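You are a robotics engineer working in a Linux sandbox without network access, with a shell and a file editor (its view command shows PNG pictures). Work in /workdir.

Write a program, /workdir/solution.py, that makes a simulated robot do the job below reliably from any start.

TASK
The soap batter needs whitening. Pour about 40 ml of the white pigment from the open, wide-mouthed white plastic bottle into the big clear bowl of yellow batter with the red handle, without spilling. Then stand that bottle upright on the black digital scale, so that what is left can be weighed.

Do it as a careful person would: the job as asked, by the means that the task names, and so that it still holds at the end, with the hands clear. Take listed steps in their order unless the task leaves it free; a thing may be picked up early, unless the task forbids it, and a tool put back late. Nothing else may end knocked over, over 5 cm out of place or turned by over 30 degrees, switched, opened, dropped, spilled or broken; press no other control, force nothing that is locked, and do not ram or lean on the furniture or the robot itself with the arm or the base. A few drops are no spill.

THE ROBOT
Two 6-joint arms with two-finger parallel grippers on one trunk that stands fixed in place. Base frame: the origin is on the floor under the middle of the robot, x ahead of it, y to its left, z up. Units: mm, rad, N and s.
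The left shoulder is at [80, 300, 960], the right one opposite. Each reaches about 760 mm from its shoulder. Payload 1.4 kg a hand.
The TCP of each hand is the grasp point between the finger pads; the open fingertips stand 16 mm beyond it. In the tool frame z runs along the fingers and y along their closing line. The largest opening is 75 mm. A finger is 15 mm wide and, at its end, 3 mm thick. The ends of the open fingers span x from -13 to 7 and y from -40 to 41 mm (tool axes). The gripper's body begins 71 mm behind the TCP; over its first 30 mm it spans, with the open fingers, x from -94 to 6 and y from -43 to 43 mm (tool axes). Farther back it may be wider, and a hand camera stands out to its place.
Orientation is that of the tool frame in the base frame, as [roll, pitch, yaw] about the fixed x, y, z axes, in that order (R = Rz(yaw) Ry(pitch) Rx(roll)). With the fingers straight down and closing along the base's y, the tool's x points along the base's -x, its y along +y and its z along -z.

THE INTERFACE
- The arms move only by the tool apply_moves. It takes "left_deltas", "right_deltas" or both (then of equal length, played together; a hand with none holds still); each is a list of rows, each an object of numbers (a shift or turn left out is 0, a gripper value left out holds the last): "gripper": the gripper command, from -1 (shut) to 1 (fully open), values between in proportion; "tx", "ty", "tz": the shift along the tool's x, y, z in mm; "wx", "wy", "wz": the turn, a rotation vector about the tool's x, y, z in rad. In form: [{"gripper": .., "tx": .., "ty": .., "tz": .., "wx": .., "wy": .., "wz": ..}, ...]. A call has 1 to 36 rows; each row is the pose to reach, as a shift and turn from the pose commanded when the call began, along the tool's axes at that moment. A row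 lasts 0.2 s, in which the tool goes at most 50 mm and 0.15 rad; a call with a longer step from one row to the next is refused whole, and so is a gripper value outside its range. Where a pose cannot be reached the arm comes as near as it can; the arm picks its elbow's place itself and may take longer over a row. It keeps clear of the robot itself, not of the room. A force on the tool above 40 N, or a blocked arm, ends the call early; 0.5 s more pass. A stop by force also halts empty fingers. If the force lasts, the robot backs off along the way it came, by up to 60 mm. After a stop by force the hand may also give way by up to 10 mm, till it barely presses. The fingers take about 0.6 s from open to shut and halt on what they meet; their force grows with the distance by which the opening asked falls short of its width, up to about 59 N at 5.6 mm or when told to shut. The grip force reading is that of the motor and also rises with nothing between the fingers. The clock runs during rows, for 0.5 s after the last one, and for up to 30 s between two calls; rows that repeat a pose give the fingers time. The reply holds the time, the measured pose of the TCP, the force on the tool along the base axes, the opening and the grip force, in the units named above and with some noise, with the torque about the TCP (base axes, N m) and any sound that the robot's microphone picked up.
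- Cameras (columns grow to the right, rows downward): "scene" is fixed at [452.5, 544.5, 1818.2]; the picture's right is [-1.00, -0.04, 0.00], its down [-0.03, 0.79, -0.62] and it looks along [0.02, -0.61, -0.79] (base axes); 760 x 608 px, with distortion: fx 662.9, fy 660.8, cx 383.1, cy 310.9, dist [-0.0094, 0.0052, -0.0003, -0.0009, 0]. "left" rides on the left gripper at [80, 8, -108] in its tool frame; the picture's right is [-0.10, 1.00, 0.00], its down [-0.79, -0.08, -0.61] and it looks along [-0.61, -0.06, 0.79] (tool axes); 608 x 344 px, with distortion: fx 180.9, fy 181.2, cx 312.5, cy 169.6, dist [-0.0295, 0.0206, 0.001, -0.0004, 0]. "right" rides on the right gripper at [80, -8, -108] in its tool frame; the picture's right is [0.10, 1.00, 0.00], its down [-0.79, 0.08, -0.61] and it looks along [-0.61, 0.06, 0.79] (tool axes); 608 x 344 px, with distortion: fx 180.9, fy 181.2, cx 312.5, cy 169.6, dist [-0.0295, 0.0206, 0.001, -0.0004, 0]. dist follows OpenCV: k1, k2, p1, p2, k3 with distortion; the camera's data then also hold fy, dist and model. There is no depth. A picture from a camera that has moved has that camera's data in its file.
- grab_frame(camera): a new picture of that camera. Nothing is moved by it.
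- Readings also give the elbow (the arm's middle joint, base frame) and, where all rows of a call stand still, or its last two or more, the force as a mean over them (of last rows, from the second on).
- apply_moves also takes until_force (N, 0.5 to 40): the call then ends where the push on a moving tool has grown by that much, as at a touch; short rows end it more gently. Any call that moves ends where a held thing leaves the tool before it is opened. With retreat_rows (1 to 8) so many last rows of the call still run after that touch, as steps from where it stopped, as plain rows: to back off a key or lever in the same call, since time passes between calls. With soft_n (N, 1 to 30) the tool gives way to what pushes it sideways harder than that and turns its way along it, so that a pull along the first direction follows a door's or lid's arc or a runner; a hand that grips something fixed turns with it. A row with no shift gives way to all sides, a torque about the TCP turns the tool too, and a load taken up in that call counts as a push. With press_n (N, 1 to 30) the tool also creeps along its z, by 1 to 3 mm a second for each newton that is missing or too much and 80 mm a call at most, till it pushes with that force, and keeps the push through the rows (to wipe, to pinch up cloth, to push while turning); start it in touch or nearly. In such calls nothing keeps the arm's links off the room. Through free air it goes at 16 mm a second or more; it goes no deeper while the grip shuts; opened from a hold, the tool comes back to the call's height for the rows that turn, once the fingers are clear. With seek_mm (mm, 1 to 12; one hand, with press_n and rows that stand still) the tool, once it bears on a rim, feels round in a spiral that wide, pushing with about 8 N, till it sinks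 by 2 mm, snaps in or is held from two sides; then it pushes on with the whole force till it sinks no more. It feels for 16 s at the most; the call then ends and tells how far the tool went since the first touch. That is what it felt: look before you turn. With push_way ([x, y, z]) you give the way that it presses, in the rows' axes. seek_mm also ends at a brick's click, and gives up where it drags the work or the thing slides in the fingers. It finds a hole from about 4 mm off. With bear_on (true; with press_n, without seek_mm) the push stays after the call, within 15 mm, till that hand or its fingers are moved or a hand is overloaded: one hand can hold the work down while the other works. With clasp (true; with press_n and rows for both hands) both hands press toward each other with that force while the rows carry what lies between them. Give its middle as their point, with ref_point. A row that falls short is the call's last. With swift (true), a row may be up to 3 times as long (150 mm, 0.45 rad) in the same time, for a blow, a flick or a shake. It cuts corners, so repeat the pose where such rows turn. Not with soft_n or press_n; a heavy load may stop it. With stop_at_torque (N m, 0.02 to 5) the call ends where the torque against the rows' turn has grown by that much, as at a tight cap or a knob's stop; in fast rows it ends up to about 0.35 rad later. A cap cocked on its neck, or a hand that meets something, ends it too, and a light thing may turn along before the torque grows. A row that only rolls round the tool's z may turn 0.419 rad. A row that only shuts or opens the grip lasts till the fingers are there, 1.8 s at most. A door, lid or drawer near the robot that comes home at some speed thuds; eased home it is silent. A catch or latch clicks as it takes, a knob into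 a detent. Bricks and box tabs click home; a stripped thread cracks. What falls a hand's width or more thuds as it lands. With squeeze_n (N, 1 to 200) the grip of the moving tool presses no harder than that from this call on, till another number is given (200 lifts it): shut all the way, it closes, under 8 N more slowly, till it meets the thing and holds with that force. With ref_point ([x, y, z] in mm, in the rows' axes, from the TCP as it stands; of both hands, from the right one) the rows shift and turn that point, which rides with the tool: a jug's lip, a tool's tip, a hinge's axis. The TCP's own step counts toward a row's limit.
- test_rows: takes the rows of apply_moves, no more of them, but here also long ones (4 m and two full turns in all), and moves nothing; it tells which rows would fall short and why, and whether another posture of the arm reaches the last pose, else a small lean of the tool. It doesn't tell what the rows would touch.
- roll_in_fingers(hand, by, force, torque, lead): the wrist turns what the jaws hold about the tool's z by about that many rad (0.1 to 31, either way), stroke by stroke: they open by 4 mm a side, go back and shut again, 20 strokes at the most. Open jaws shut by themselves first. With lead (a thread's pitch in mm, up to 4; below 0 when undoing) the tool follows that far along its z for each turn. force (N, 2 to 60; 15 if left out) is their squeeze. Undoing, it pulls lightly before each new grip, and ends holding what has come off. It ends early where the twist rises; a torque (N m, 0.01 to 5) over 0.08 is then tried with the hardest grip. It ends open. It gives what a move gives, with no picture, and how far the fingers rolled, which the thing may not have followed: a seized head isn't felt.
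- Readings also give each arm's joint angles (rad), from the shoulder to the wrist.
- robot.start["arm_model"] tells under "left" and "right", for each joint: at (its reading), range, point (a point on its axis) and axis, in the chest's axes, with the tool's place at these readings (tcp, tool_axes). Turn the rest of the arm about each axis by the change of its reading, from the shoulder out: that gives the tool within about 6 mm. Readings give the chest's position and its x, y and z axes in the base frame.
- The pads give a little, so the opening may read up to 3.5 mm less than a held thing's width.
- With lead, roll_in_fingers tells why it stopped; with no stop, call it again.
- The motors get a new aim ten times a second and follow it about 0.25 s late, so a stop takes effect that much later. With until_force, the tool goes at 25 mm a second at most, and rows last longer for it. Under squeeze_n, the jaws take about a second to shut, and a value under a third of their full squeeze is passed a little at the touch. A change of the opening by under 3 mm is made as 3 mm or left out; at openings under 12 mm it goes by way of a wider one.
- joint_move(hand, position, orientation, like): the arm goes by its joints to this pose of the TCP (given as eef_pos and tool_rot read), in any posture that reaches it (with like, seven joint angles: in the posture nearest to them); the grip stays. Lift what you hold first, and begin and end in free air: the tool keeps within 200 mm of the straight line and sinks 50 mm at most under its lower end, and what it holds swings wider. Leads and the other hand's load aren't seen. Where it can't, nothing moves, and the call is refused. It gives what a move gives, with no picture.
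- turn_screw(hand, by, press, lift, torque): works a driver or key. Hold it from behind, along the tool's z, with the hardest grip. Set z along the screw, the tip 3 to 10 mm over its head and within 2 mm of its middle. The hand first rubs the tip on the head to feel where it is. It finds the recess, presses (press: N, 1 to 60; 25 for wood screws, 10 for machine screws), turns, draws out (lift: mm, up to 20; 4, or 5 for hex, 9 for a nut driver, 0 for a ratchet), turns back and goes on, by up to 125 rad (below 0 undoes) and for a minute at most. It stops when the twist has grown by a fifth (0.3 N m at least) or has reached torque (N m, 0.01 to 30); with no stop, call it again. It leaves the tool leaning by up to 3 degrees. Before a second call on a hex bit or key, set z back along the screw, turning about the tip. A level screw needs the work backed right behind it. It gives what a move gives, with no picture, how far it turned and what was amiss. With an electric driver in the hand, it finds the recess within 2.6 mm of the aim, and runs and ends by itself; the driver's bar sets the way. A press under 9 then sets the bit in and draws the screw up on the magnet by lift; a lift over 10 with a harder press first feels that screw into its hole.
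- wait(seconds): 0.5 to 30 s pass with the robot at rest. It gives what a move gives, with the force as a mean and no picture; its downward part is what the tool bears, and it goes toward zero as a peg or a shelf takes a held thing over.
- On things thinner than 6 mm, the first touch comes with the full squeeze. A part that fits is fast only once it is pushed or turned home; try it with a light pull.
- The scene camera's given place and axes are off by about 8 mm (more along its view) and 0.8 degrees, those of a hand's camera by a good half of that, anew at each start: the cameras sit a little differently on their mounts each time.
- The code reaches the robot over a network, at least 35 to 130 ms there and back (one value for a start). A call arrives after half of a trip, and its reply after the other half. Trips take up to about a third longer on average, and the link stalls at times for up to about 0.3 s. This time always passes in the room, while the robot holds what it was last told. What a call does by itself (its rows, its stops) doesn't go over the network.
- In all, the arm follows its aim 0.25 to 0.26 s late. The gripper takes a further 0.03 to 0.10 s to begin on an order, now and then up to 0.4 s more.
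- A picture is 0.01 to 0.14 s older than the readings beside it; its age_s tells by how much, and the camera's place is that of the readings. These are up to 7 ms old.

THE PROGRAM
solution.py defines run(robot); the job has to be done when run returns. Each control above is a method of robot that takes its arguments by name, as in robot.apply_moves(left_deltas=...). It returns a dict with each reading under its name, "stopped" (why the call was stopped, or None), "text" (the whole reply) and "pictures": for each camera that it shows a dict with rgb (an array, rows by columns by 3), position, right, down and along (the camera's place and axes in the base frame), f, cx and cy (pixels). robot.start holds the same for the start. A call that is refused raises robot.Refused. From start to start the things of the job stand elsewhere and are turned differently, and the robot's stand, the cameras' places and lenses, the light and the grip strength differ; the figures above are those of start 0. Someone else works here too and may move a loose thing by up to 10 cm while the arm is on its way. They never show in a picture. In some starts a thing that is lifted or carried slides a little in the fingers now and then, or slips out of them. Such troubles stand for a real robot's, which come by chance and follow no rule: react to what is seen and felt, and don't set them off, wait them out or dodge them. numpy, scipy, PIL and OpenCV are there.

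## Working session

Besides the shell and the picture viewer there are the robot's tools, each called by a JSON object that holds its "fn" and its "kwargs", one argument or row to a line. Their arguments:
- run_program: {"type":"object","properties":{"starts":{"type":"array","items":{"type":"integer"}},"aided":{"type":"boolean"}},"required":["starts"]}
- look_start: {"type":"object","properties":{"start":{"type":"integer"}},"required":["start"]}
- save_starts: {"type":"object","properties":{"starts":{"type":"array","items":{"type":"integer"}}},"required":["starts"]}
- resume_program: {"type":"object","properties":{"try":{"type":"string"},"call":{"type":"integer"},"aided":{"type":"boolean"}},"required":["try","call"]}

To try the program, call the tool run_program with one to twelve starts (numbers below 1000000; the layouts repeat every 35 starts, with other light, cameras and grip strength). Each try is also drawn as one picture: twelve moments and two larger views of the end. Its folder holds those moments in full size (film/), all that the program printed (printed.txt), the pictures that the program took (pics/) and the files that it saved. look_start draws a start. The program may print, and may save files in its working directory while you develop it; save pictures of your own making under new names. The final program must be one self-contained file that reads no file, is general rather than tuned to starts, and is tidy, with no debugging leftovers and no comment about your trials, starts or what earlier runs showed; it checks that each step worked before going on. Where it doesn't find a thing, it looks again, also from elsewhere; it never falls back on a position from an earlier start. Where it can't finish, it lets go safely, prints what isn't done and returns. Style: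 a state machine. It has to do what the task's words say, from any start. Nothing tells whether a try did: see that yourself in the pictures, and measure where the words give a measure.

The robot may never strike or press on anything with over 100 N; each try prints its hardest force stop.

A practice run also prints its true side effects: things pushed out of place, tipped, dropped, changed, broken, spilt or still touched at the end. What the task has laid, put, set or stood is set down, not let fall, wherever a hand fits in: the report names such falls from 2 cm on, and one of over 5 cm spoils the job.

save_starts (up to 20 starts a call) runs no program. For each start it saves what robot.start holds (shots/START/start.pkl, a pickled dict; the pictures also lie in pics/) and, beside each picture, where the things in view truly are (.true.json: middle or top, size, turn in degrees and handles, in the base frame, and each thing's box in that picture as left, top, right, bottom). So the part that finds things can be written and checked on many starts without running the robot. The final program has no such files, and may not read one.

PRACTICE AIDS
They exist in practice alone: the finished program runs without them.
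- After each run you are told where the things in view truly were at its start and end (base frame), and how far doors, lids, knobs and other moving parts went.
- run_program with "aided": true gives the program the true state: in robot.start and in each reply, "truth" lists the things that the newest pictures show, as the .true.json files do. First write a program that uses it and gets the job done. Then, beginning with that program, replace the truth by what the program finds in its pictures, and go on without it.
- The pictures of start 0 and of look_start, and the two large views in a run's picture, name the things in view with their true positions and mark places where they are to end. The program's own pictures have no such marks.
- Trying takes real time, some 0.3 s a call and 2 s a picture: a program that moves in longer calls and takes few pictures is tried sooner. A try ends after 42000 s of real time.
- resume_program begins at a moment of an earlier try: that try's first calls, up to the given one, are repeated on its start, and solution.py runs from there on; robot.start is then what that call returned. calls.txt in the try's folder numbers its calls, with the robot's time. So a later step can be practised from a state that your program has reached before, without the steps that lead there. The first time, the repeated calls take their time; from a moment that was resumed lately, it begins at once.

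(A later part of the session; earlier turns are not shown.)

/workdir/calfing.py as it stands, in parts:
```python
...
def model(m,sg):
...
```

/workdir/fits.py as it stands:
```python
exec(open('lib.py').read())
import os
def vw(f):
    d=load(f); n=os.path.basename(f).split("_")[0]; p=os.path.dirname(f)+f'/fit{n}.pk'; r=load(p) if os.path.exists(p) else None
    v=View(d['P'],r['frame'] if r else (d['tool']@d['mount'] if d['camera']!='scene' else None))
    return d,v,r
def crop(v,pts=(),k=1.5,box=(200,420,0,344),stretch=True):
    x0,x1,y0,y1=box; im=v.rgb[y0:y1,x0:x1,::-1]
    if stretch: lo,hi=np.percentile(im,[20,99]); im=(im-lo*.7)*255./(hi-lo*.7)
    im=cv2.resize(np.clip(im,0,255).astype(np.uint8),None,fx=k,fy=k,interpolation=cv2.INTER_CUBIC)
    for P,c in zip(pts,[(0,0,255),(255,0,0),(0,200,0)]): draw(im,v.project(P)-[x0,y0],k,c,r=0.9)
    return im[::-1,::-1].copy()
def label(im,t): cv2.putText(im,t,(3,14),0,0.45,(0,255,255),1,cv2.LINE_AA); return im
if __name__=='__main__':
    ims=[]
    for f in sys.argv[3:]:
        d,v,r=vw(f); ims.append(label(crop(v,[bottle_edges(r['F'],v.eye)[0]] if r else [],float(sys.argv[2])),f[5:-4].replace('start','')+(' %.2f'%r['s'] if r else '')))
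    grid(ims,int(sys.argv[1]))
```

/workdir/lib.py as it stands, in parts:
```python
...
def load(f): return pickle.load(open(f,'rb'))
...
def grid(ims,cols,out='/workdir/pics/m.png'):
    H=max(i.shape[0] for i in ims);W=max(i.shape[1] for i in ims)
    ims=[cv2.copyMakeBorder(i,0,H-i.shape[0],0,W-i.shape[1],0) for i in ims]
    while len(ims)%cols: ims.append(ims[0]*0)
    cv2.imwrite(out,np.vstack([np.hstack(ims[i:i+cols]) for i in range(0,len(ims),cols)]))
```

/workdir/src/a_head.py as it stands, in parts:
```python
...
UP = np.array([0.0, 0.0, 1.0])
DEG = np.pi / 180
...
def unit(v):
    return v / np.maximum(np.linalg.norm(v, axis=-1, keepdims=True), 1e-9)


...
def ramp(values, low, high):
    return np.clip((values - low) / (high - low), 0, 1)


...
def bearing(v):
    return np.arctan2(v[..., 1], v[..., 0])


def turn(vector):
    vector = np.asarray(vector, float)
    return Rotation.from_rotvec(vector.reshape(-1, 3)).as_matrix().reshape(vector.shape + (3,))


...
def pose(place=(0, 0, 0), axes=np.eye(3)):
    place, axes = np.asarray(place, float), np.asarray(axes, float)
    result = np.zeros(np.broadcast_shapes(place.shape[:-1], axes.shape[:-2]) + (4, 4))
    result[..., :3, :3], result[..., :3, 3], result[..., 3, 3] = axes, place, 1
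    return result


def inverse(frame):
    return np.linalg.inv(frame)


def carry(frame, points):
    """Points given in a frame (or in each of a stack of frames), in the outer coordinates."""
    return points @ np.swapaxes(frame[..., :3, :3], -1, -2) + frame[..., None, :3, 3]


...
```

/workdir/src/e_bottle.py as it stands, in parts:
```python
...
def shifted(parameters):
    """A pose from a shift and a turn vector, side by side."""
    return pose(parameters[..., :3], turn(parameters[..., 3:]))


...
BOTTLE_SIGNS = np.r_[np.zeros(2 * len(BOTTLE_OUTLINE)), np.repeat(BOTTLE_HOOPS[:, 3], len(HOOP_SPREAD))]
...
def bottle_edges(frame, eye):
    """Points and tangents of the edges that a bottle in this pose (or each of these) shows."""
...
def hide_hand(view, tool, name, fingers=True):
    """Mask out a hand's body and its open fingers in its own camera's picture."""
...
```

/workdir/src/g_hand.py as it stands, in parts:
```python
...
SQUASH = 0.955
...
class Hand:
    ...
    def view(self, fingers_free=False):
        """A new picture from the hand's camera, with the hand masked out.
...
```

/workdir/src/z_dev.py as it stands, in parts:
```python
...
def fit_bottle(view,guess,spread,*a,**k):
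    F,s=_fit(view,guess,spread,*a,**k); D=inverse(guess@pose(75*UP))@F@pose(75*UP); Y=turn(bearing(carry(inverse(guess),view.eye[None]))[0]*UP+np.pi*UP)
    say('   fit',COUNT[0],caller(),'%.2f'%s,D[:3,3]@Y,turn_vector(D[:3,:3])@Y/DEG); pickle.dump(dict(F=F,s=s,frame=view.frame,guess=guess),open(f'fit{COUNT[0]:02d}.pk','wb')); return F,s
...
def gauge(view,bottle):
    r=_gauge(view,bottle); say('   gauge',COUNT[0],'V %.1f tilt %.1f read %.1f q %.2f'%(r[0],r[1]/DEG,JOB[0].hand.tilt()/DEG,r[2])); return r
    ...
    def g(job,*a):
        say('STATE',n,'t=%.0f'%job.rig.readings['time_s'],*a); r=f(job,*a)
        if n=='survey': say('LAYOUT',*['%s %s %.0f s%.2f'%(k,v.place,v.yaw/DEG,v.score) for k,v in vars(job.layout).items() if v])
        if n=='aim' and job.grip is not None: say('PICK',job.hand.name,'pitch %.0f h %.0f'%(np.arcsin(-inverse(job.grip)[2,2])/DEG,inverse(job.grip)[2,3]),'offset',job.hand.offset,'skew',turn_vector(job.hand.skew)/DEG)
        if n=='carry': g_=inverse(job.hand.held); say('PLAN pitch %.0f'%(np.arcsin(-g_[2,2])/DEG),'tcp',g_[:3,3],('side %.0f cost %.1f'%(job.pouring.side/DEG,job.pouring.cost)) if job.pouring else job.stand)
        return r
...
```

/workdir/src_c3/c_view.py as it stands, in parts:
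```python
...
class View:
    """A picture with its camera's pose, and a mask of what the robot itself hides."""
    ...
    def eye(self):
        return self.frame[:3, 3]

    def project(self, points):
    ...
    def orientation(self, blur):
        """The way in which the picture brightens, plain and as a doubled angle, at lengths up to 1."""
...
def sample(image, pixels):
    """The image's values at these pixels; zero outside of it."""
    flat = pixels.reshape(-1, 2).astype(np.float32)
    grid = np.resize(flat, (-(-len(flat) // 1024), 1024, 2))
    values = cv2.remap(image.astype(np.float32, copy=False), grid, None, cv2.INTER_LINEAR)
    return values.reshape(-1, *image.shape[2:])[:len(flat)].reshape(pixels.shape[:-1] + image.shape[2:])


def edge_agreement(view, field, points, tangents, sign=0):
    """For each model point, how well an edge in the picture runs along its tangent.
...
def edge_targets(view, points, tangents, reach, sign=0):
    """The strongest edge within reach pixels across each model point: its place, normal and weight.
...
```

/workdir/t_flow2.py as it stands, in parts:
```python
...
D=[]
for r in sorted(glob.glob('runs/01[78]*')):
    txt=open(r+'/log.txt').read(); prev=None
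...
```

View /workdir/pics/m.png

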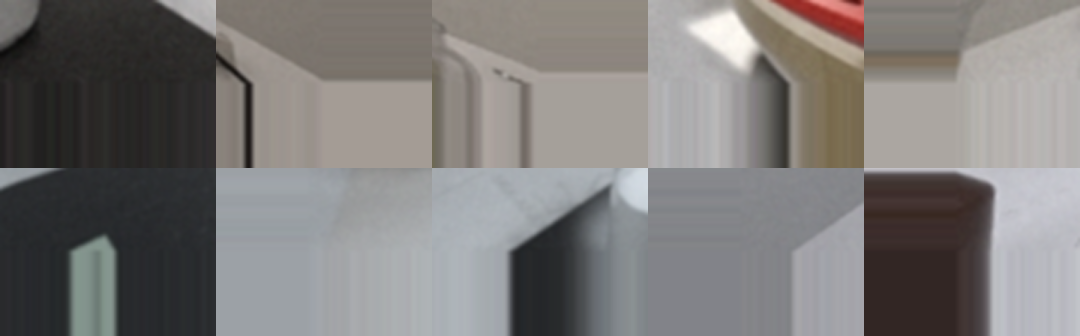

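```bash
cd /workdir; cat > t_round.py <<'E'
__name__='x'; exec(open('fits.py').read()); import re
UNS=np.diag([1,1/SQUASH,1,1])
def rounds(r):
    fs={int(os.path.basename(f).split('_')[0]):f for f in glob.glob(r+'/*.pkl')}; cur=[]
    for l in open(r+'/log.txt'):
        m=re.match(r'\s+gauge (\d+) V ([\d.]+)',l)
        if m: cur.append((load(fs[int(m[1])]),float(m[2])))
        if l.startswith('LEVEL'): yield cur,float(l.split()[1]); cur=[]
def mk(d,rgb=None):
    P=dict(d['P']); 
    if rgb is not None: P['rgb']=rgb
    v=View(P,d['tool']@d['mount']); hide_hand(v,d['tool'],d['hand'],False); v.frame=d['tool']@UNS@d['mount']; return v
def desc(H): g=inverse(H); return 'p%.1f x%.1f h%.1f'%(np.arcsin(-g[2,2])/DEG,g[0,3],g[2,3])
def meanfit(D,H):
    v=mk(D[-1],np.mean([d['P']['rgb'] for d in D],0)); F,s=fit_bottle(v,D[-1]['tool']@H,[4,1,12,.01,.04]); return inverse(D[-1]['tool'])@F,s
if sys.argv[0]=='t_round.py':
  for r in sorted(glob.glob(sys.argv[1])):
    for R,V in rounds(r):
        D=[d for d,_ in R][-4:]; H,s=meanfit(D,D[-1]['held']); G=np.array([gauge(mk(d),d['tool']@H) for d in D])
        print(r[9:],'old %.1f new %.1f'%(V,np.median(G[:,0])),np.round(G[:,0]-np.median(G[:,0]),1),desc(H),'s%.2f'%s,np.round(G[:,2],2),flush=True)
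E
(python3 t_round.py 'runs/01[78]_start4*' > o1 &  python3 t_round.py 'runs/018_start3*' > o2; wait); cat o1 o2
```

```text
start45 old 258.2 new 255.9 [ 0.5 -0.5 -1.   4.2] p21.3 x-0.1 h95.1 s0.45 [0.96 0.94 0.83 0.61]
start45 old 233.4 new 231.1 [ 0.3 -0.6 -0.3  0.3] p22.5 x1.7 h94.6 s0.45 [0.88 0.9  0.63 0.72]
start45 old 225.8 new 226.6 [ 0.3  0.1 -1.6 -0.1] p23.2 x1.5 h95.4 s0.44 [0.82 0.86 0.7  0.69]
start45 old 222.3 new 220.2 [-0.1  0.1 -1.8  1.6] p22.6 x1.8 h94.6 s0.45 [0.81 0.87 0.75 0.65]
start45 old 218.7 new 215.3 [-0. -1.  0.  0.] p22.5 x1.8 h94.6 s0.44 [0.82 0.9  0.67 0.68]
start42 old 256.0 new 263.2 [ 0.1 -1.4  0.3 -0.1] p16.5 x3.4 h99.7 s0.46 [0.91 0.89 0.85 0.87]
start42 old 247.3 new 243.5 [ 0.6  1.2 -0.6 -0.6] p17.9 x4.5 h97.4 s0.39 [0.8  0.89 0.79 0.85]
start42 old 237.5 new 231.1 [ 1.3  0.2 -0.2 -1.4] p22.6 x2.0 h98.6 s0.41 [0.8  0.76 0.77 0.69]
start42 old 233.5 new 226.7 [-1.4  0.3  0.3 -0.3] p32.6 x2.4 h99.6 s0.43 [0.69 0.55 0.53 0.6 ]
start42 old 233.9 new 227.1 [-3.8  0.5  0.9 -0.5] p34.6 x2.7 h100.1 s0.44 [0.49 0.56 0.57 0.63]
start42 old 234.9 new 224.3 [-0.9  0.9  2.6 -1.3] p39.3 x2.0 h100.2 s0.43 [0.54 0.46 0.54 0.71]
start42 old 233.2 new 228.1 [-1.5  0.5  1.4 -0.5] p40.1 x2.6 h100.9 s0.40 [0.45 0.55 0.66 0.62]
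start42 old 227.4 new 224.7 [-1.3  1.  -0.9  0.9] p39.4 x-0.1 h100.0 s0.39 [0.55 0.67 0.71 0.68]
start42 old 223.8 new 223.5 [ 3.1 -2.4 -2.   2. ] p44.4 x2.5 h101.3 s0.44 [0.63 0.76 0.74 0.66]
start42 old 226.3 new 226.3 [-1.4  0.6  0.9 -0.6] p26.9 x2.1 h102.8 s0.55 [0.64 0.48 0.53 0.58]
start42 old 225.4 new 224.9 [ 0.4 -0.4  2.2 -0.9] p26.9 x2.1 h102.9 s0.56 [0.74 0.64 0.55 0.49]
start42 old 220.8 new 220.3 [-2.  -0.5  0.5  5.1] p34.5 x1.3 h103.4 s0.48 [0.72 0.59 0.5  0.57]
start44 old 257.8 new 256.4 [ 0.1 -0.3 -0.1  0.5] p16.1 x-0.2 h99.2 s0.54 [1.08 0.96 1.03 1.1 ]
start44 old 242.4 new 239.5 [ 0.6  0.4 -0.4 -0.4] p16.9 x0.9 h99.6 s0.52 [0.9  1.03 1.03 1.02]
start44 old 224.8 new 220.1 [ 0.4 -0.2 -0.3  0.2] p16.2 x0.1 h99.2 s0.52 [1.03 1.08 1.01 1.02]
start44 old 214.1 new 212.8 [ 0.1  0.7 -0.1 -0.6] p16.0 x-0.1 h99.0 s0.47 [1.02 1.1  1.05 1.04]
start36 old 250.5 new 248.8 [ 1.   0.3 -0.3 -1.1] p21.6 x0.0 h94.7 s0.44 [0.96 0.84 0.74 0.69]
start36 old 240.4 new 236.3 [ 0.8  0.1 -0.1 -1.2] p23.4 x0.7 h96.9 s0.46 [0.87 0.84 0.9  0.75]
start36 old 228.3 new 224.1 [ 0.3 -0.3 -0.4  1.2] p24.1 x1.4 h96.9 s0.46 [0.92 0.84 0.85 0.73]
start36 old 223.0 new 218.5 [ 0.3 -1.9  0.6 -0.3] p30.2 x2.2 h96.4 s0.41 [0.8  0.71 0.71 0.68]
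start36 old 217.7 new 215.6 [ 0.5 -0.   0.  -2. ] p32.4 x0.9 h96.5 s0.44 [0.7  0.64 0.67 0.74]
start36 old 223.4 new 217.4 [-0.1  0.1 -2.1  0.5] p35.2 x0.2 h97.3 s0.46 [0.67 0.65 0.58 0.74]
start36 old 220.0 new 218.2 [-0.4  0.4  3.  -1.9] p43.2 x1.0 h99.2 s0.43 [0.6  0.58 0.66 0.83]
start36 old 221.5 new 218.4 [-1.3  2.7  1.3 -3.2] p47.2 x-0.0 h99.8 s0.47 [0.57 0.66 0.85 0.92]
start36 old 220.8 new 219.4 [ 1.   0.5 -0.5 -0.8] p48.5 x0.4 h102.9 s0.51 [0.55 0.74 0.93 0.95]
start36 old 222.2 new 222.4 [ 0.5  4.7 -0.5 -0.6] p49.7 x0.4 h104.5 s0.52 [0.63 0.78 0.87 0.95]
start36 old 221.3 new 221.7 [ 0.   0.1 -0.3 -0. ] p49.9 x0.7 h104.4 s0.52 [0.56 0.74 0.91 0.94]
start37 old 254.1 new 250.0 [ 0.7  0.5 -0.5 -3.6] p27.8 x-0.8 h100.8 s0.58 [1.01 0.82 0.69 0.65]
start37 old 240.1 new 240.0 [ 0.4  0.5 -0.4 -1.9] p26.8 x0.9 h102.0 s0.57 [0.89 0.83 0.74 0.6 ]
start37 old 220.4 new 214.2 [ 0.  -0.   2.2 -1.3] p28.0 x-1.3 h100.7 s0.58 [0.8  0.74 0.74 0.6 ]
start37 old 216.2 new 215.5 [ 0.2 -0.2  0.4 -0.5] p26.9 x0.8 h102.2 s0.57 [0.76 0.83 0.68 0.57]
start38 old 257.8 new 255.9 [ 3.6  0.4 -0.4 -0.6] p16.5 x1.5 h100.1 s0.48 [0.89 0.93 1.08 1.07]
start38 old 238.5 new 241.9 [ 0.7 -0.7 -1.3  1.2] p25.8 x2.0 h102.3 s0.51 [0.91 0.9  0.94 0.87]
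start38 old 237.3 new 237.3 [-0.2  0.2 -0.5  1.1] p25.4 x2.1 h102.4 s0.48 [0.91 0.89 0.9  0.95]
start38 old 214.7 new 215.1 [-0.2 -0.3  0.2  1. ] p25.2 x1.9 h102.4 s0.48 [0.86 0.9  0.83 0.86]
start39 old 257.4 new 258.1 [ 0.5  0.4 -0.4 -1.7] p20.4 x3.9 h98.2 s0.45 [0.79 0.81 0.6  0.52]
start39 old 234.4 new 234.9 [ 0.3  0.5 -0.3 -0.8] p20.8 x4.0 h98.2 s0.46 [0.77 0.8  0.81 0.59]
start39 old 228.0 new 228.5 [ 0.3  0.3 -0.3 -2.1] p21.3 x3.9 h98.1 s0.45 [0.83 0.8  0.8  0.66]
start39 old 228.1 new 228.0 [-0.1 -0.3  0.1  1.5] p25.3 x6.0 h98.0 s0.49 [0.81 0.83 0.78 0.69]
start39 old 227.0 new 226.8 [-0.3 -0.4  0.3  1.6] p25.5 x6.0 h97.8 s0.49 [0.78 0.89 0.78 0.67]
start39 old 225.8 new 226.6 [-0.9 -0.3  0.3  0.4] p32.8 x7.7 h97.9 s0.51 [0.71 0.73 0.59 0.57]
start39 old 223.9 new 224.6 [-1.4  0.1 -0.1  0.4] p33.1 x7.8 h97.8 s0.52 [0.92 0.73 0.57 0.57]
start39 old 220.6 new 220.9 [-2.2 -0.4  0.6  0.4] p33.4 x7.7 h97.7 s0.52 [0.88 0.79 0.61 0.71]
start39 old 212.0 new 213.2 [ 0.4 -1.  -0.4  0.4] p40.7 x8.1 h97.6 s0.47 [0.8  0.68 0.66 0.68]
```

```bash
cd /workdir; cat > t_r2.py <<'E'
exec(open('t_round.py').read())
ims=[]
for r,ks in (('runs/018_start37',(2,3)),('runs/018_start42',(0,1))):
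    RR=list(rounds(r))
    for k in ks:
        D=[d for d,_ in RR[k][0]][-4:]; H,s=meanfit(D,D[-1]['held']); v=mk(D[-1],np.mean([d['P']['rgb'] for d in D],0)); F=D[-1]['tool']@H
        pts,tan=bottle_edges(F,v.eye); T,N,W=edge_targets(v,pts,tan,2,BOTTLE_SIGNS); res=((T-v.project(pts))*N).sum(1)
        print(desc(H)); 
        for part,w in zip(np.split(res,[22,44,56,68,80]),np.split(W,[22,44,56,68,80])): print('  ',' '.join('%4.1f'%x if ww>0.3 else '  . ' for x,ww in zip(part,w)))
        ims.append(crop(v,[pts],3.2,box=(240,390,0,260)))
grid(ims,4)
E
python3 t_r2.py
```

```text
p28.0 x-1.3 h100.7
    0.0  0.0 -0.1  0.0 -0.3  0.1 -0.5 -0.1 -0.4 -0.3  1.9   .   0.1 -0.2  0.0  0.1  0.1 -0.7 -0.2  1.0  1.4  1.5
   -0.6 -0.5 -0.3  0.0  0.1  0.2  0.0  0.3  0.3  0.8 -1.5 -1.0 -0.2 -1.6 -1.6 -1.2 -1.4 -1.2  0.6 -1.5  0.0  0.4
     .    .    .    .    .    .    .    .    .    .    .  -0.6
    0.2  0.4  0.2  0.0  0.0 -0.3  0.0  1.3  0.8  1.1  1.7  1.3
     .   0.6  0.7  0.1 -0.4 -0.3 -0.1  0.3 -1.0  0.2 -0.2 -0.4
    0.2 -0.2 -0.1 -0.1   .    .    .    .    .    .   0.7  1.0
p26.9 x0.8 h102.2
    0.3  0.0  0.1  0.0 -0.3  0.0 -0.5 -0.2 -0.1 -0.4  1.9 -1.6  0.2  0.8  0.0  0.1 -0.1 -0.8 -0.7  0.9  1.3  1.4
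    0.0 -0.1  0.0 -0.2  0.2 -0.1  0.3 -1.3 -0.9  0.2  0.3  0.6 -1.2  0.0 -0.3  0.0 -0.3 -0.5 -0.9   .   0.7  0.8
     .   0.2   .    .    .    .    .    .    .    .    .  -0.1
    0.5  0.9  0.4  0.2  0.0  0.0 -0.1  1.5  0.3  0.7  1.1  0.5
     .  -0.8  0.9 -1.3 -0.2 -0.3 -0.3  0.1  0.5 -0.7 -0.7 -0.7
    0.9  0.1  0.0 -0.1   .    .    .    .    .    .   0.2  0.9
p16.5 x3.4 h99.7
     .    .   0.0  1.1  1.1  1.1 -1.2 -1.5 -1.1 -0.8 -1.2   .  -0.1 -0.3  0.1  0.5  0.4  0.0 -1.8   .    .   1.1
     .  -1.0  1.5  0.8 -0.4 -0.1  0.0  0.2  0.3  0.4   .    .   0.0  0.0 -0.1  0.0 -0.3 -0.3   .  -0.1   .   0.3
     .    .    .    .    .    .    .    .    .    .    .    . 
     .   1.1 -1.9  0.4  1.1  1.4 -0.6 -0.3 -0.1 -1.9   .    . 
   -1.3 -1.8 -1.9  0.9  0.3  0.0  1.1  0.6  1.0 -1.4 -1.2 -1.3
    0.0  0.8  0.1 -0.2   .    .    .    .    .    .    .   1.8
p17.9 x4.5 h97.4
     .   0.3 -0.2  0.1  1.2  1.4  1.6 -1.8 -1.7 -1.9   .  -1.6 -0.3 -0.1  0.0  0.0  0.0  0.5  0.1   .   0.4  1.7
     .  -1.1  0.1  0.9 -0.3 -0.2  0.0  0.0  0.1  0.4  0.5   .   0.0 -0.1 -0.1  0.0 -0.1  0.9  0.0   .  -0.3  0.1
     .    .    .    .    .    .    .    .    .    .    .    . 
    1.7   .   0.4   .   0.1 -0.2 -0.6 -0.4 -0.4  0.1   .   1.1
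   -0.3 -0.2  0.1  0.1 -0.1   .   0.8   .  -1.1  0.1 -0.1 -0.7
     .   1.7 -1.6   .    .    .    .    .    .    .    .    . 
```

View /workdir/pics/m.png

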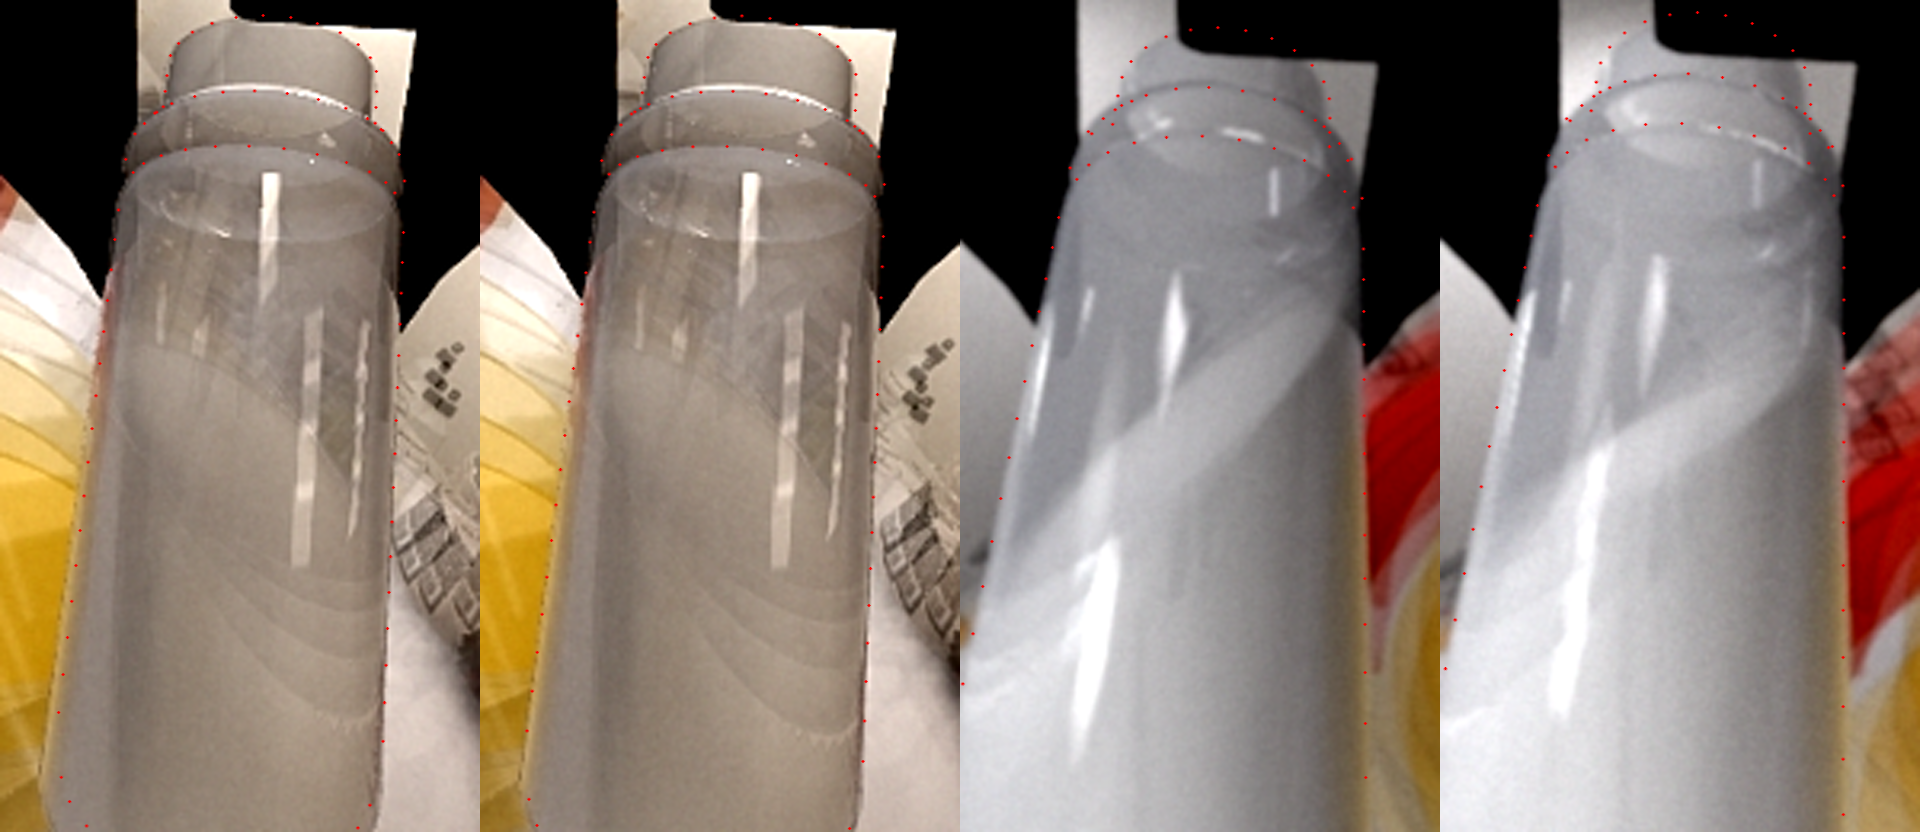

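```bash
cd /workdir; cat > t_ref.py <<'E'
exec(open('t_round.py').read())
from multiprocessing import Pool
def cem(view,F,blur,n=400,its=7,prior=0.0):
    facing=bearing(carry(inverse(F),view.eye[None]))[0]; mid=pose(75*UP,turn((facing+np.pi)*UP))
    placed=lambda p: F@mid@shifted(np.concatenate([p,0*p[...,:1]],-1))@inverse(mid)
    field=view.orientation(blur); rng=np.random.default_rng(0); m=np.zeros(5); C=np.diag([2,.6,2,.008,.025])**2
    for it in range(its):
        c=rng.multivariate_normal(m,C,n); s=edge_agreement(view,field,*bottle_edges(placed(c),view.eye),BOTTLE_SIGNS).mean(-1)
        b=c[np.argsort(-s)[:n//6]]; C=(b-m).T@(b-m)/len(b); m=b.mean(0)
    return placed(m)
def soft(view,F,reach,power=2,scale=.5,log=False):
    facing=bearing(carry(inverse(F),view.eye[None]))[0]; mid=pose(75*UP,turn((facing+np.pi)*UP))
    placed=lambda p: F@mid@shifted(np.concatenate([p,0*p[...,:1]],-1))@inverse(mid)
    p=np.zeros(5); img=np.log(view.smooth+10)*100 if log else view.smooth
    for it in range(8):
        pts,tan=bottle_edges(placed(p),view.eye); px=view.project(pts); al=unit(view.project(pts+tan)-px); nr=np.c_[-al[:,1],al[:,0]]
        sh=np.arange(-reach-.5,reach+.51,.25); spots=px+sh[:,None,None]*nr+np.arange(-2,3)[:,None,None,None]*al
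        prof=map_coordinates(img,[spots[...,1],spots[...,0]],order=3,mode='nearest',prefilter=False).mean(0)
        sl=np.abs(prof[4:]-prof[:-4]); sh=sh[2:-2,None]; w=sl**power*np.cos(sh/reach*np.pi/2)**2
        T=px+((w*sh).sum(0)/(w.sum(0)+1e-6))[:,None]*nr*1.3; W=ramp(np.log1p(sl.max(0)),.4,1.6)*(sample(view.clear,px)>.99)
        p=least_squares(lambda q:np.r_[W*((view.project(bottle_edges(placed(q),view.eye)[0])-T)*nr).sum(1),q/[20,5,20,.1,.3]],p,x_scale=[2,.6,2,.008,.025],loss='soft_l1',f_scale=scale,max_nfev=6).x
    return placed(p)
VAR={'old':lambda v,F:F,'cem.6':lambda v,F:cem(v,F,.6),'cem1':lambda v,F:cem(v,F,1.0),'cem1.5':lambda v,F:cem(v,F,1.5),'cem2':lambda v,F:cem(v,F,2.0),
 'soft3':lambda v,F:soft(v,F,3),'soft4':lambda v,F:soft(v,F,4),'soft4log':lambda v,F:soft(v,F,4,log=True),'soft2.5':lambda v,F:soft(v,F,2.5)}
def data():
    out=[]
    for r in sorted(glob.glob('runs/01[78]*')):
        fs={int(os.path.basename(f).split('_')[0]):f for f in glob.glob(r+'/*.pkl')}; k=0; cur=[]
        for l in open(r+'/log.txt'):
            m=re.match(r'\s+gauge (\d+) V ([\d.]+)',l)
            if m: cur.append(fs[int(m[1])])
            if l.startswith('LEVEL'): out+=[(r[-2:],k,f) for f in cur[:4]]; cur=[]; k+=1
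    return out
def job(a):
    r,k,f=a; d,_,ft=vw(f); v=mk(d); V0=gauge(v,ft['F'])[0]; o={}
    # volume for another pose: re-snap from the same shoreline
    for n in NAMES:
        F=VAR[n](v,ft['F']); o[n]=(gauge(v,F)[0] if n!='old' else V0,inverse(d['tool'])@F)
    return r,k,o
def report(R,names):
    for n in names:
        G={}
        for r,k,o in R: G.setdefault((r,k),[]).append(o[n][0])
        dev=np.concatenate([np.array(x)-np.median(x) for x in G.values()]); M={k:np.median(x) for k,x in G.items()}
        V0=np.array([v for (r,k),v in M.items() if k==0])
        print('%-9s'%n,'within mean|d| %.2f p90 %.1f'%(np.mean(np.minimum(abs(dev),10)),np.percentile(abs(dev),90)),'V0',V0.round(0),'sd %.1f'%V0.std(),'tot',np.round([M['45',0]-M['45',4]-38.3,M['38',0]-M['38',3]-42.5,M['44',0]-M['44',3]-42.5],1))
        for r in ('36','42','39'): print('     ',r,np.round([v for (q,k),v in M.items() if q==r],0))
if sys.argv[0]=='t_ref.py':
    NAMES=sys.argv[1].split(',')
    with Pool(2) as P: R=P.map(job,data(),4)
    pickle.dump(R,open('ref.pk','wb')); report(R,NAMES)
E
sed -i "s/^if sys.argv\[0\]=='t_ref.py':/import __main__ as MM; job.__module__='__main__'; MM.job=job\nif sys.argv[0]=='t_ref.py':/" t_ref.py
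export OMP_NUM_THREADS=1 OPENBLAS_NUM_THREADS=1; time timeout 560 python3 t_ref.py old,cem1,cem1.5,soft3,soft4log
```

```text
old       within mean|d| 2.04 p90 5.3 V0 [257. 252. 255. 257. 257. 261. 263.] sd 3.4 tot [1.5 0.4 4.5]
      36 [252. 240. 228. 224. 217. 223. 217. 221. 220. 222. 222.]
      42 [261. 246. 238. 234. 234. 235. 231. 229. 228. 226. 225. 221.]
      39 [257. 234. 229. 228. 227. 226. 224. 221. 214.]
cem1      within mean|d| 2.25 p90 5.1 V0 [255. 247. 251. 256. 257. 257. 261.] sd 4.2 tot [-1.   1.3  1.4]
      36 [247. 234. 221. 220. 218. 221. 218. 220. 219. 218. 220.]
      42 [257. 252. 234. 232. 231. 230. 228. 227. 224. 225. 223. 219.]
      39 [257. 236. 228. 227. 224. 224. 223. 220. 213.]
cem1.5    within mean|d| 2.05 p90 5.1 V0 [256. 246. 247. 255. 257. 255. 260.] sd 4.7 tot [-0.7  2.1  1.1]
      36 [246. 232. 221. 220. 218. 220. 218. 222. 219. 218. 216.]
      42 [255. 251. 234. 232. 230. 230. 231. 227. 227. 225. 221. 219.]
      39 [257. 234. 228. 225. 224. 224. 222. 218. 214.]
soft3     within mean|d| 1.37 p90 3.1 V0 [257. 253. 255. 256. 258. 260. 259.] sd 2.3 tot [-0.6  4.5 -1.8]
      36 [253. 237. 223. 222. 219. 223. 223. 224. 222. 222. 221.]
      42 [260. 248. 234. 234. 232. 234. 231. 230. 229. 226. 224. 220.]
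      39 [258. 234. 228. 228. 226. 226. 223. 221. 215.]
soft4log  within mean|d| 1.18 p90 2.7 V0 [257. 254. 255. 257. 258. 261. 261.] sd 2.4 tot [-2.2  4.9 -1. ]
      36 [254. 237. 223. 222. 220. 223. 223. 224. 222. 222. 221.]
      42 [261. 249. 234. 234. 233. 233. 231. 229. 228. 227. 225. 219.]
      39 [258. 235. 228. 228. 227. 225. 223. 220. 215.]
real	2m15.956s
user	4m2.565s
sys	0m22.294s
```

```bash
cd /workdir; cat > t_ref2.py <<'E'
exec(open('t_ref.py').read())
_old_snap=snap_to_edges
def make(log=True,power=2,scale=.5,loss='l1',reaches=None,gain=1.3,keepW=True):
    def targets(view,points,tangents,reach,sign=0):
        px=view.project(points); al=unit(view.project(points+tangents)-px); nr=np.c_[-al[:,1],al[:,0]]
        sh=np.arange(-reach-.5,reach+.51,.25); spots=px+sh[:,None,None]*nr+np.arange(-2,3)[:,None,None,None]*al
        img=np.log(view.smooth+10)*100 if log else view.smooth
        prof=map_coordinates(img,[spots[...,1],spots[...,0]],order=3,mode='nearest',prefilter=False).mean(0)
        sl=prof[4:]-prof[:-4]; sl=np.where(sign==0,abs(sl),np.maximum(sl*sign,0)); sh=sh[2:-2,None]; w=sl**power*np.cos(sh/reach*np.pi/2)**2
        T=px+((w*sh).sum(0)/(w.sum(0)+1e-6))[:,None]*nr*gain
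        return T,nr,ramp(np.log1p(sl.max(0)),.4,1.6)*(sample(view.clear,T)>.99)
    def snap(view,model,start,spread,rs,sign=0,prior=None):
        found,prior=np.array(start,float),np.zeros(len(start)) if prior is None else prior
        for reach in reaches or rs:
            T,nr,W=targets(view,*model(found),reach,sign)
            found=least_squares(lambda q:np.r_[W*((view.project(model(q)[0])-T)*nr).sum(1)/scale,(q-prior)/spread/2],found,x_scale=spread,loss='soft_l1' if loss=='l1' else 'cauchy',max_nfev=6).x
        return found
    return snap
def refit(snap):
    def f(view,F):
        facing=bearing(carry(inverse(F),view.eye[None]))[0]; mid=pose(75*UP,turn((facing+np.pi)*UP))
        placed=lambda p: F@mid@shifted(np.concatenate([p,0*p[...,:1]],-1))@inverse(mid)
        return placed(snap(view,lambda p:bottle_edges(placed(p),view.eye),np.zeros(5),np.array([4,1,12,.01,.04]),None,BOTTLE_SIGNS))
    return f
VAR.update(a4=refit(make(reaches=[4]*8)),a5=refit(make(reaches=[5]*8)),a4s1=refit(make(reaches=[4]*8,scale=1.)),a4p1=refit(make(reaches=[4]*8,power=1.3)),a4p3=refit(make(reaches=[4]*8,power=3)),a4lin=refit(make(reaches=[4]*8,log=False)),a6=refit(make(reaches=[6]*8)))
G2=make(reaches=[2.5]*5,loss='c',scale=.3)
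def job2(a):
    global snap_to_edges
    r,k,f=a; d,_,ft=vw(f); v=mk(d); o={}
    for n in NAMES:
        snap_to_edges=G2 if n.endswith('+') else _old_snap
        F=VAR[n.strip('+')](v,ft['F']); o[n]=(gauge(v,F)[0],inverse(d['tool'])@F)
    return r,k,o
job2.__module__='__main__'; MM.job2=job2
NAMES=sys.argv[1].split(',')
with Pool(2) as P: R=P.map(job2,data(),4)
report(R,NAMES)
E
export OMP_NUM_THREADS=1 OPENBLAS_NUM_THREADS=1; time timeout 570 python3 t_ref2.py a4,a4+,a5,a6,a4s1,a4p1,a4p3,a4lin
```

```text
a4        within mean|d| 1.16 p90 2.7 V0 [257. 254. 254. 257. 258. 261. 261.] sd 2.6 tot [-0.5  5.  -0.9]
      36 [254. 238. 223. 222. 220. 223. 222. 223. 221. 221. 221.]
      42 [261. 249. 234. 234. 233. 233. 230. 227. 226. 227. 225. 219.]
      39 [258. 235. 228. 228. 227. 225. 223. 220. 214.]
a4+       within mean|d| 1.10 p90 2.8 V0 [257. 254. 254. 256. 258. 261. 261.] sd 2.5 tot [-0.1  4.9 -0.5]
      36 [254. 237. 223. 221. 219. 223. 222. 222. 220. 221. 221.]
      42 [261. 249. 235. 234. 232. 233. 230. 227. 226. 227. 225. 220.]
      39 [258. 235. 228. 228. 227. 225. 223. 220. 214.]
a5        within mean|d| 1.20 p90 2.6 V0 [257. 254. 253. 256. 258. 262. 262.] sd 3.1 tot [-2.4  4.2  0. ]
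      36 [254. 237. 223. 221. 219. 222. 222. 222. 220. 221. 220.]
      42 [262. 250. 234. 233. 231. 232. 229. 226. 224. 227. 225. 219.]
      39 [258. 235. 228. 228. 227. 225. 223. 220. 214.]
a6        within mean|d| 1.23 p90 2.5 V0 [258. 255. 253. 258. 257. 262. 262.] sd 3.2 tot [-0.2  5.5  0.6]
      36 [255. 236. 222. 220. 218. 222. 222. 223. 220. 221. 220.]
      42 [262. 249. 233. 232. 231. 231. 229. 226. 225. 226. 224. 219.]
      39 [257. 234. 227. 228. 226. 226. 223. 220. 214.]
a4s1      within mean|d| 1.22 p90 2.8 V0 [257. 253. 254. 257. 258. 261. 261.] sd 2.6 tot [-0.5  4.8 -0.6]
      36 [253. 237. 223. 222. 219. 223. 222. 222. 221. 222. 221.]
      42 [261. 249. 234. 234. 233. 233. 229. 229. 226. 227. 225. 219.]
      39 [258. 235. 228. 228. 227. 226. 223. 220. 214.]
a4p1      within mean|d| 1.13 p90 2.5 V0 [257. 254. 254. 257. 258. 260. 260.] sd 2.5 tot [-0.2  4.7 -0.9]
      36 [254. 237. 223. 221. 220. 223. 222. 223. 220. 221. 221.]
      42 [260. 249. 234. 234. 233. 233. 230. 228. 226. 227. 224. 220.]
      39 [258. 235. 228. 228. 227. 226. 223. 220. 214.]
a4p3      within mean|d| 1.24 p90 2.7 V0 [256. 254. 254. 257. 258. 261. 262.] sd 2.8 tot [-1.   5.  -0.1]
      36 [254. 238. 223. 221. 220. 223. 222. 223. 221. 221. 221.]
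      42 [261. 250. 234. 234. 232. 233. 230. 226. 225. 227. 225. 219.]
      39 [258. 235. 228. 228. 227. 225. 223. 220. 214.]
a4lin     within mean|d| 1.23 p90 3.0 V0 [257. 253. 254. 256. 258. 260. 260.] sd 2.3 tot [-0.3  4.8 -0.5]
      36 [253. 237. 223. 221. 220. 222. 222. 221. 220. 221. 220.]
      42 [260. 248. 234. 234. 231. 233. 230. 229. 226. 226. 224. 220.]
      39 [258. 234. 227. 227. 226. 226. 223. 220. 214.]
real	3m46.920s
user	6m44.119s
sys	0m34.907s
```

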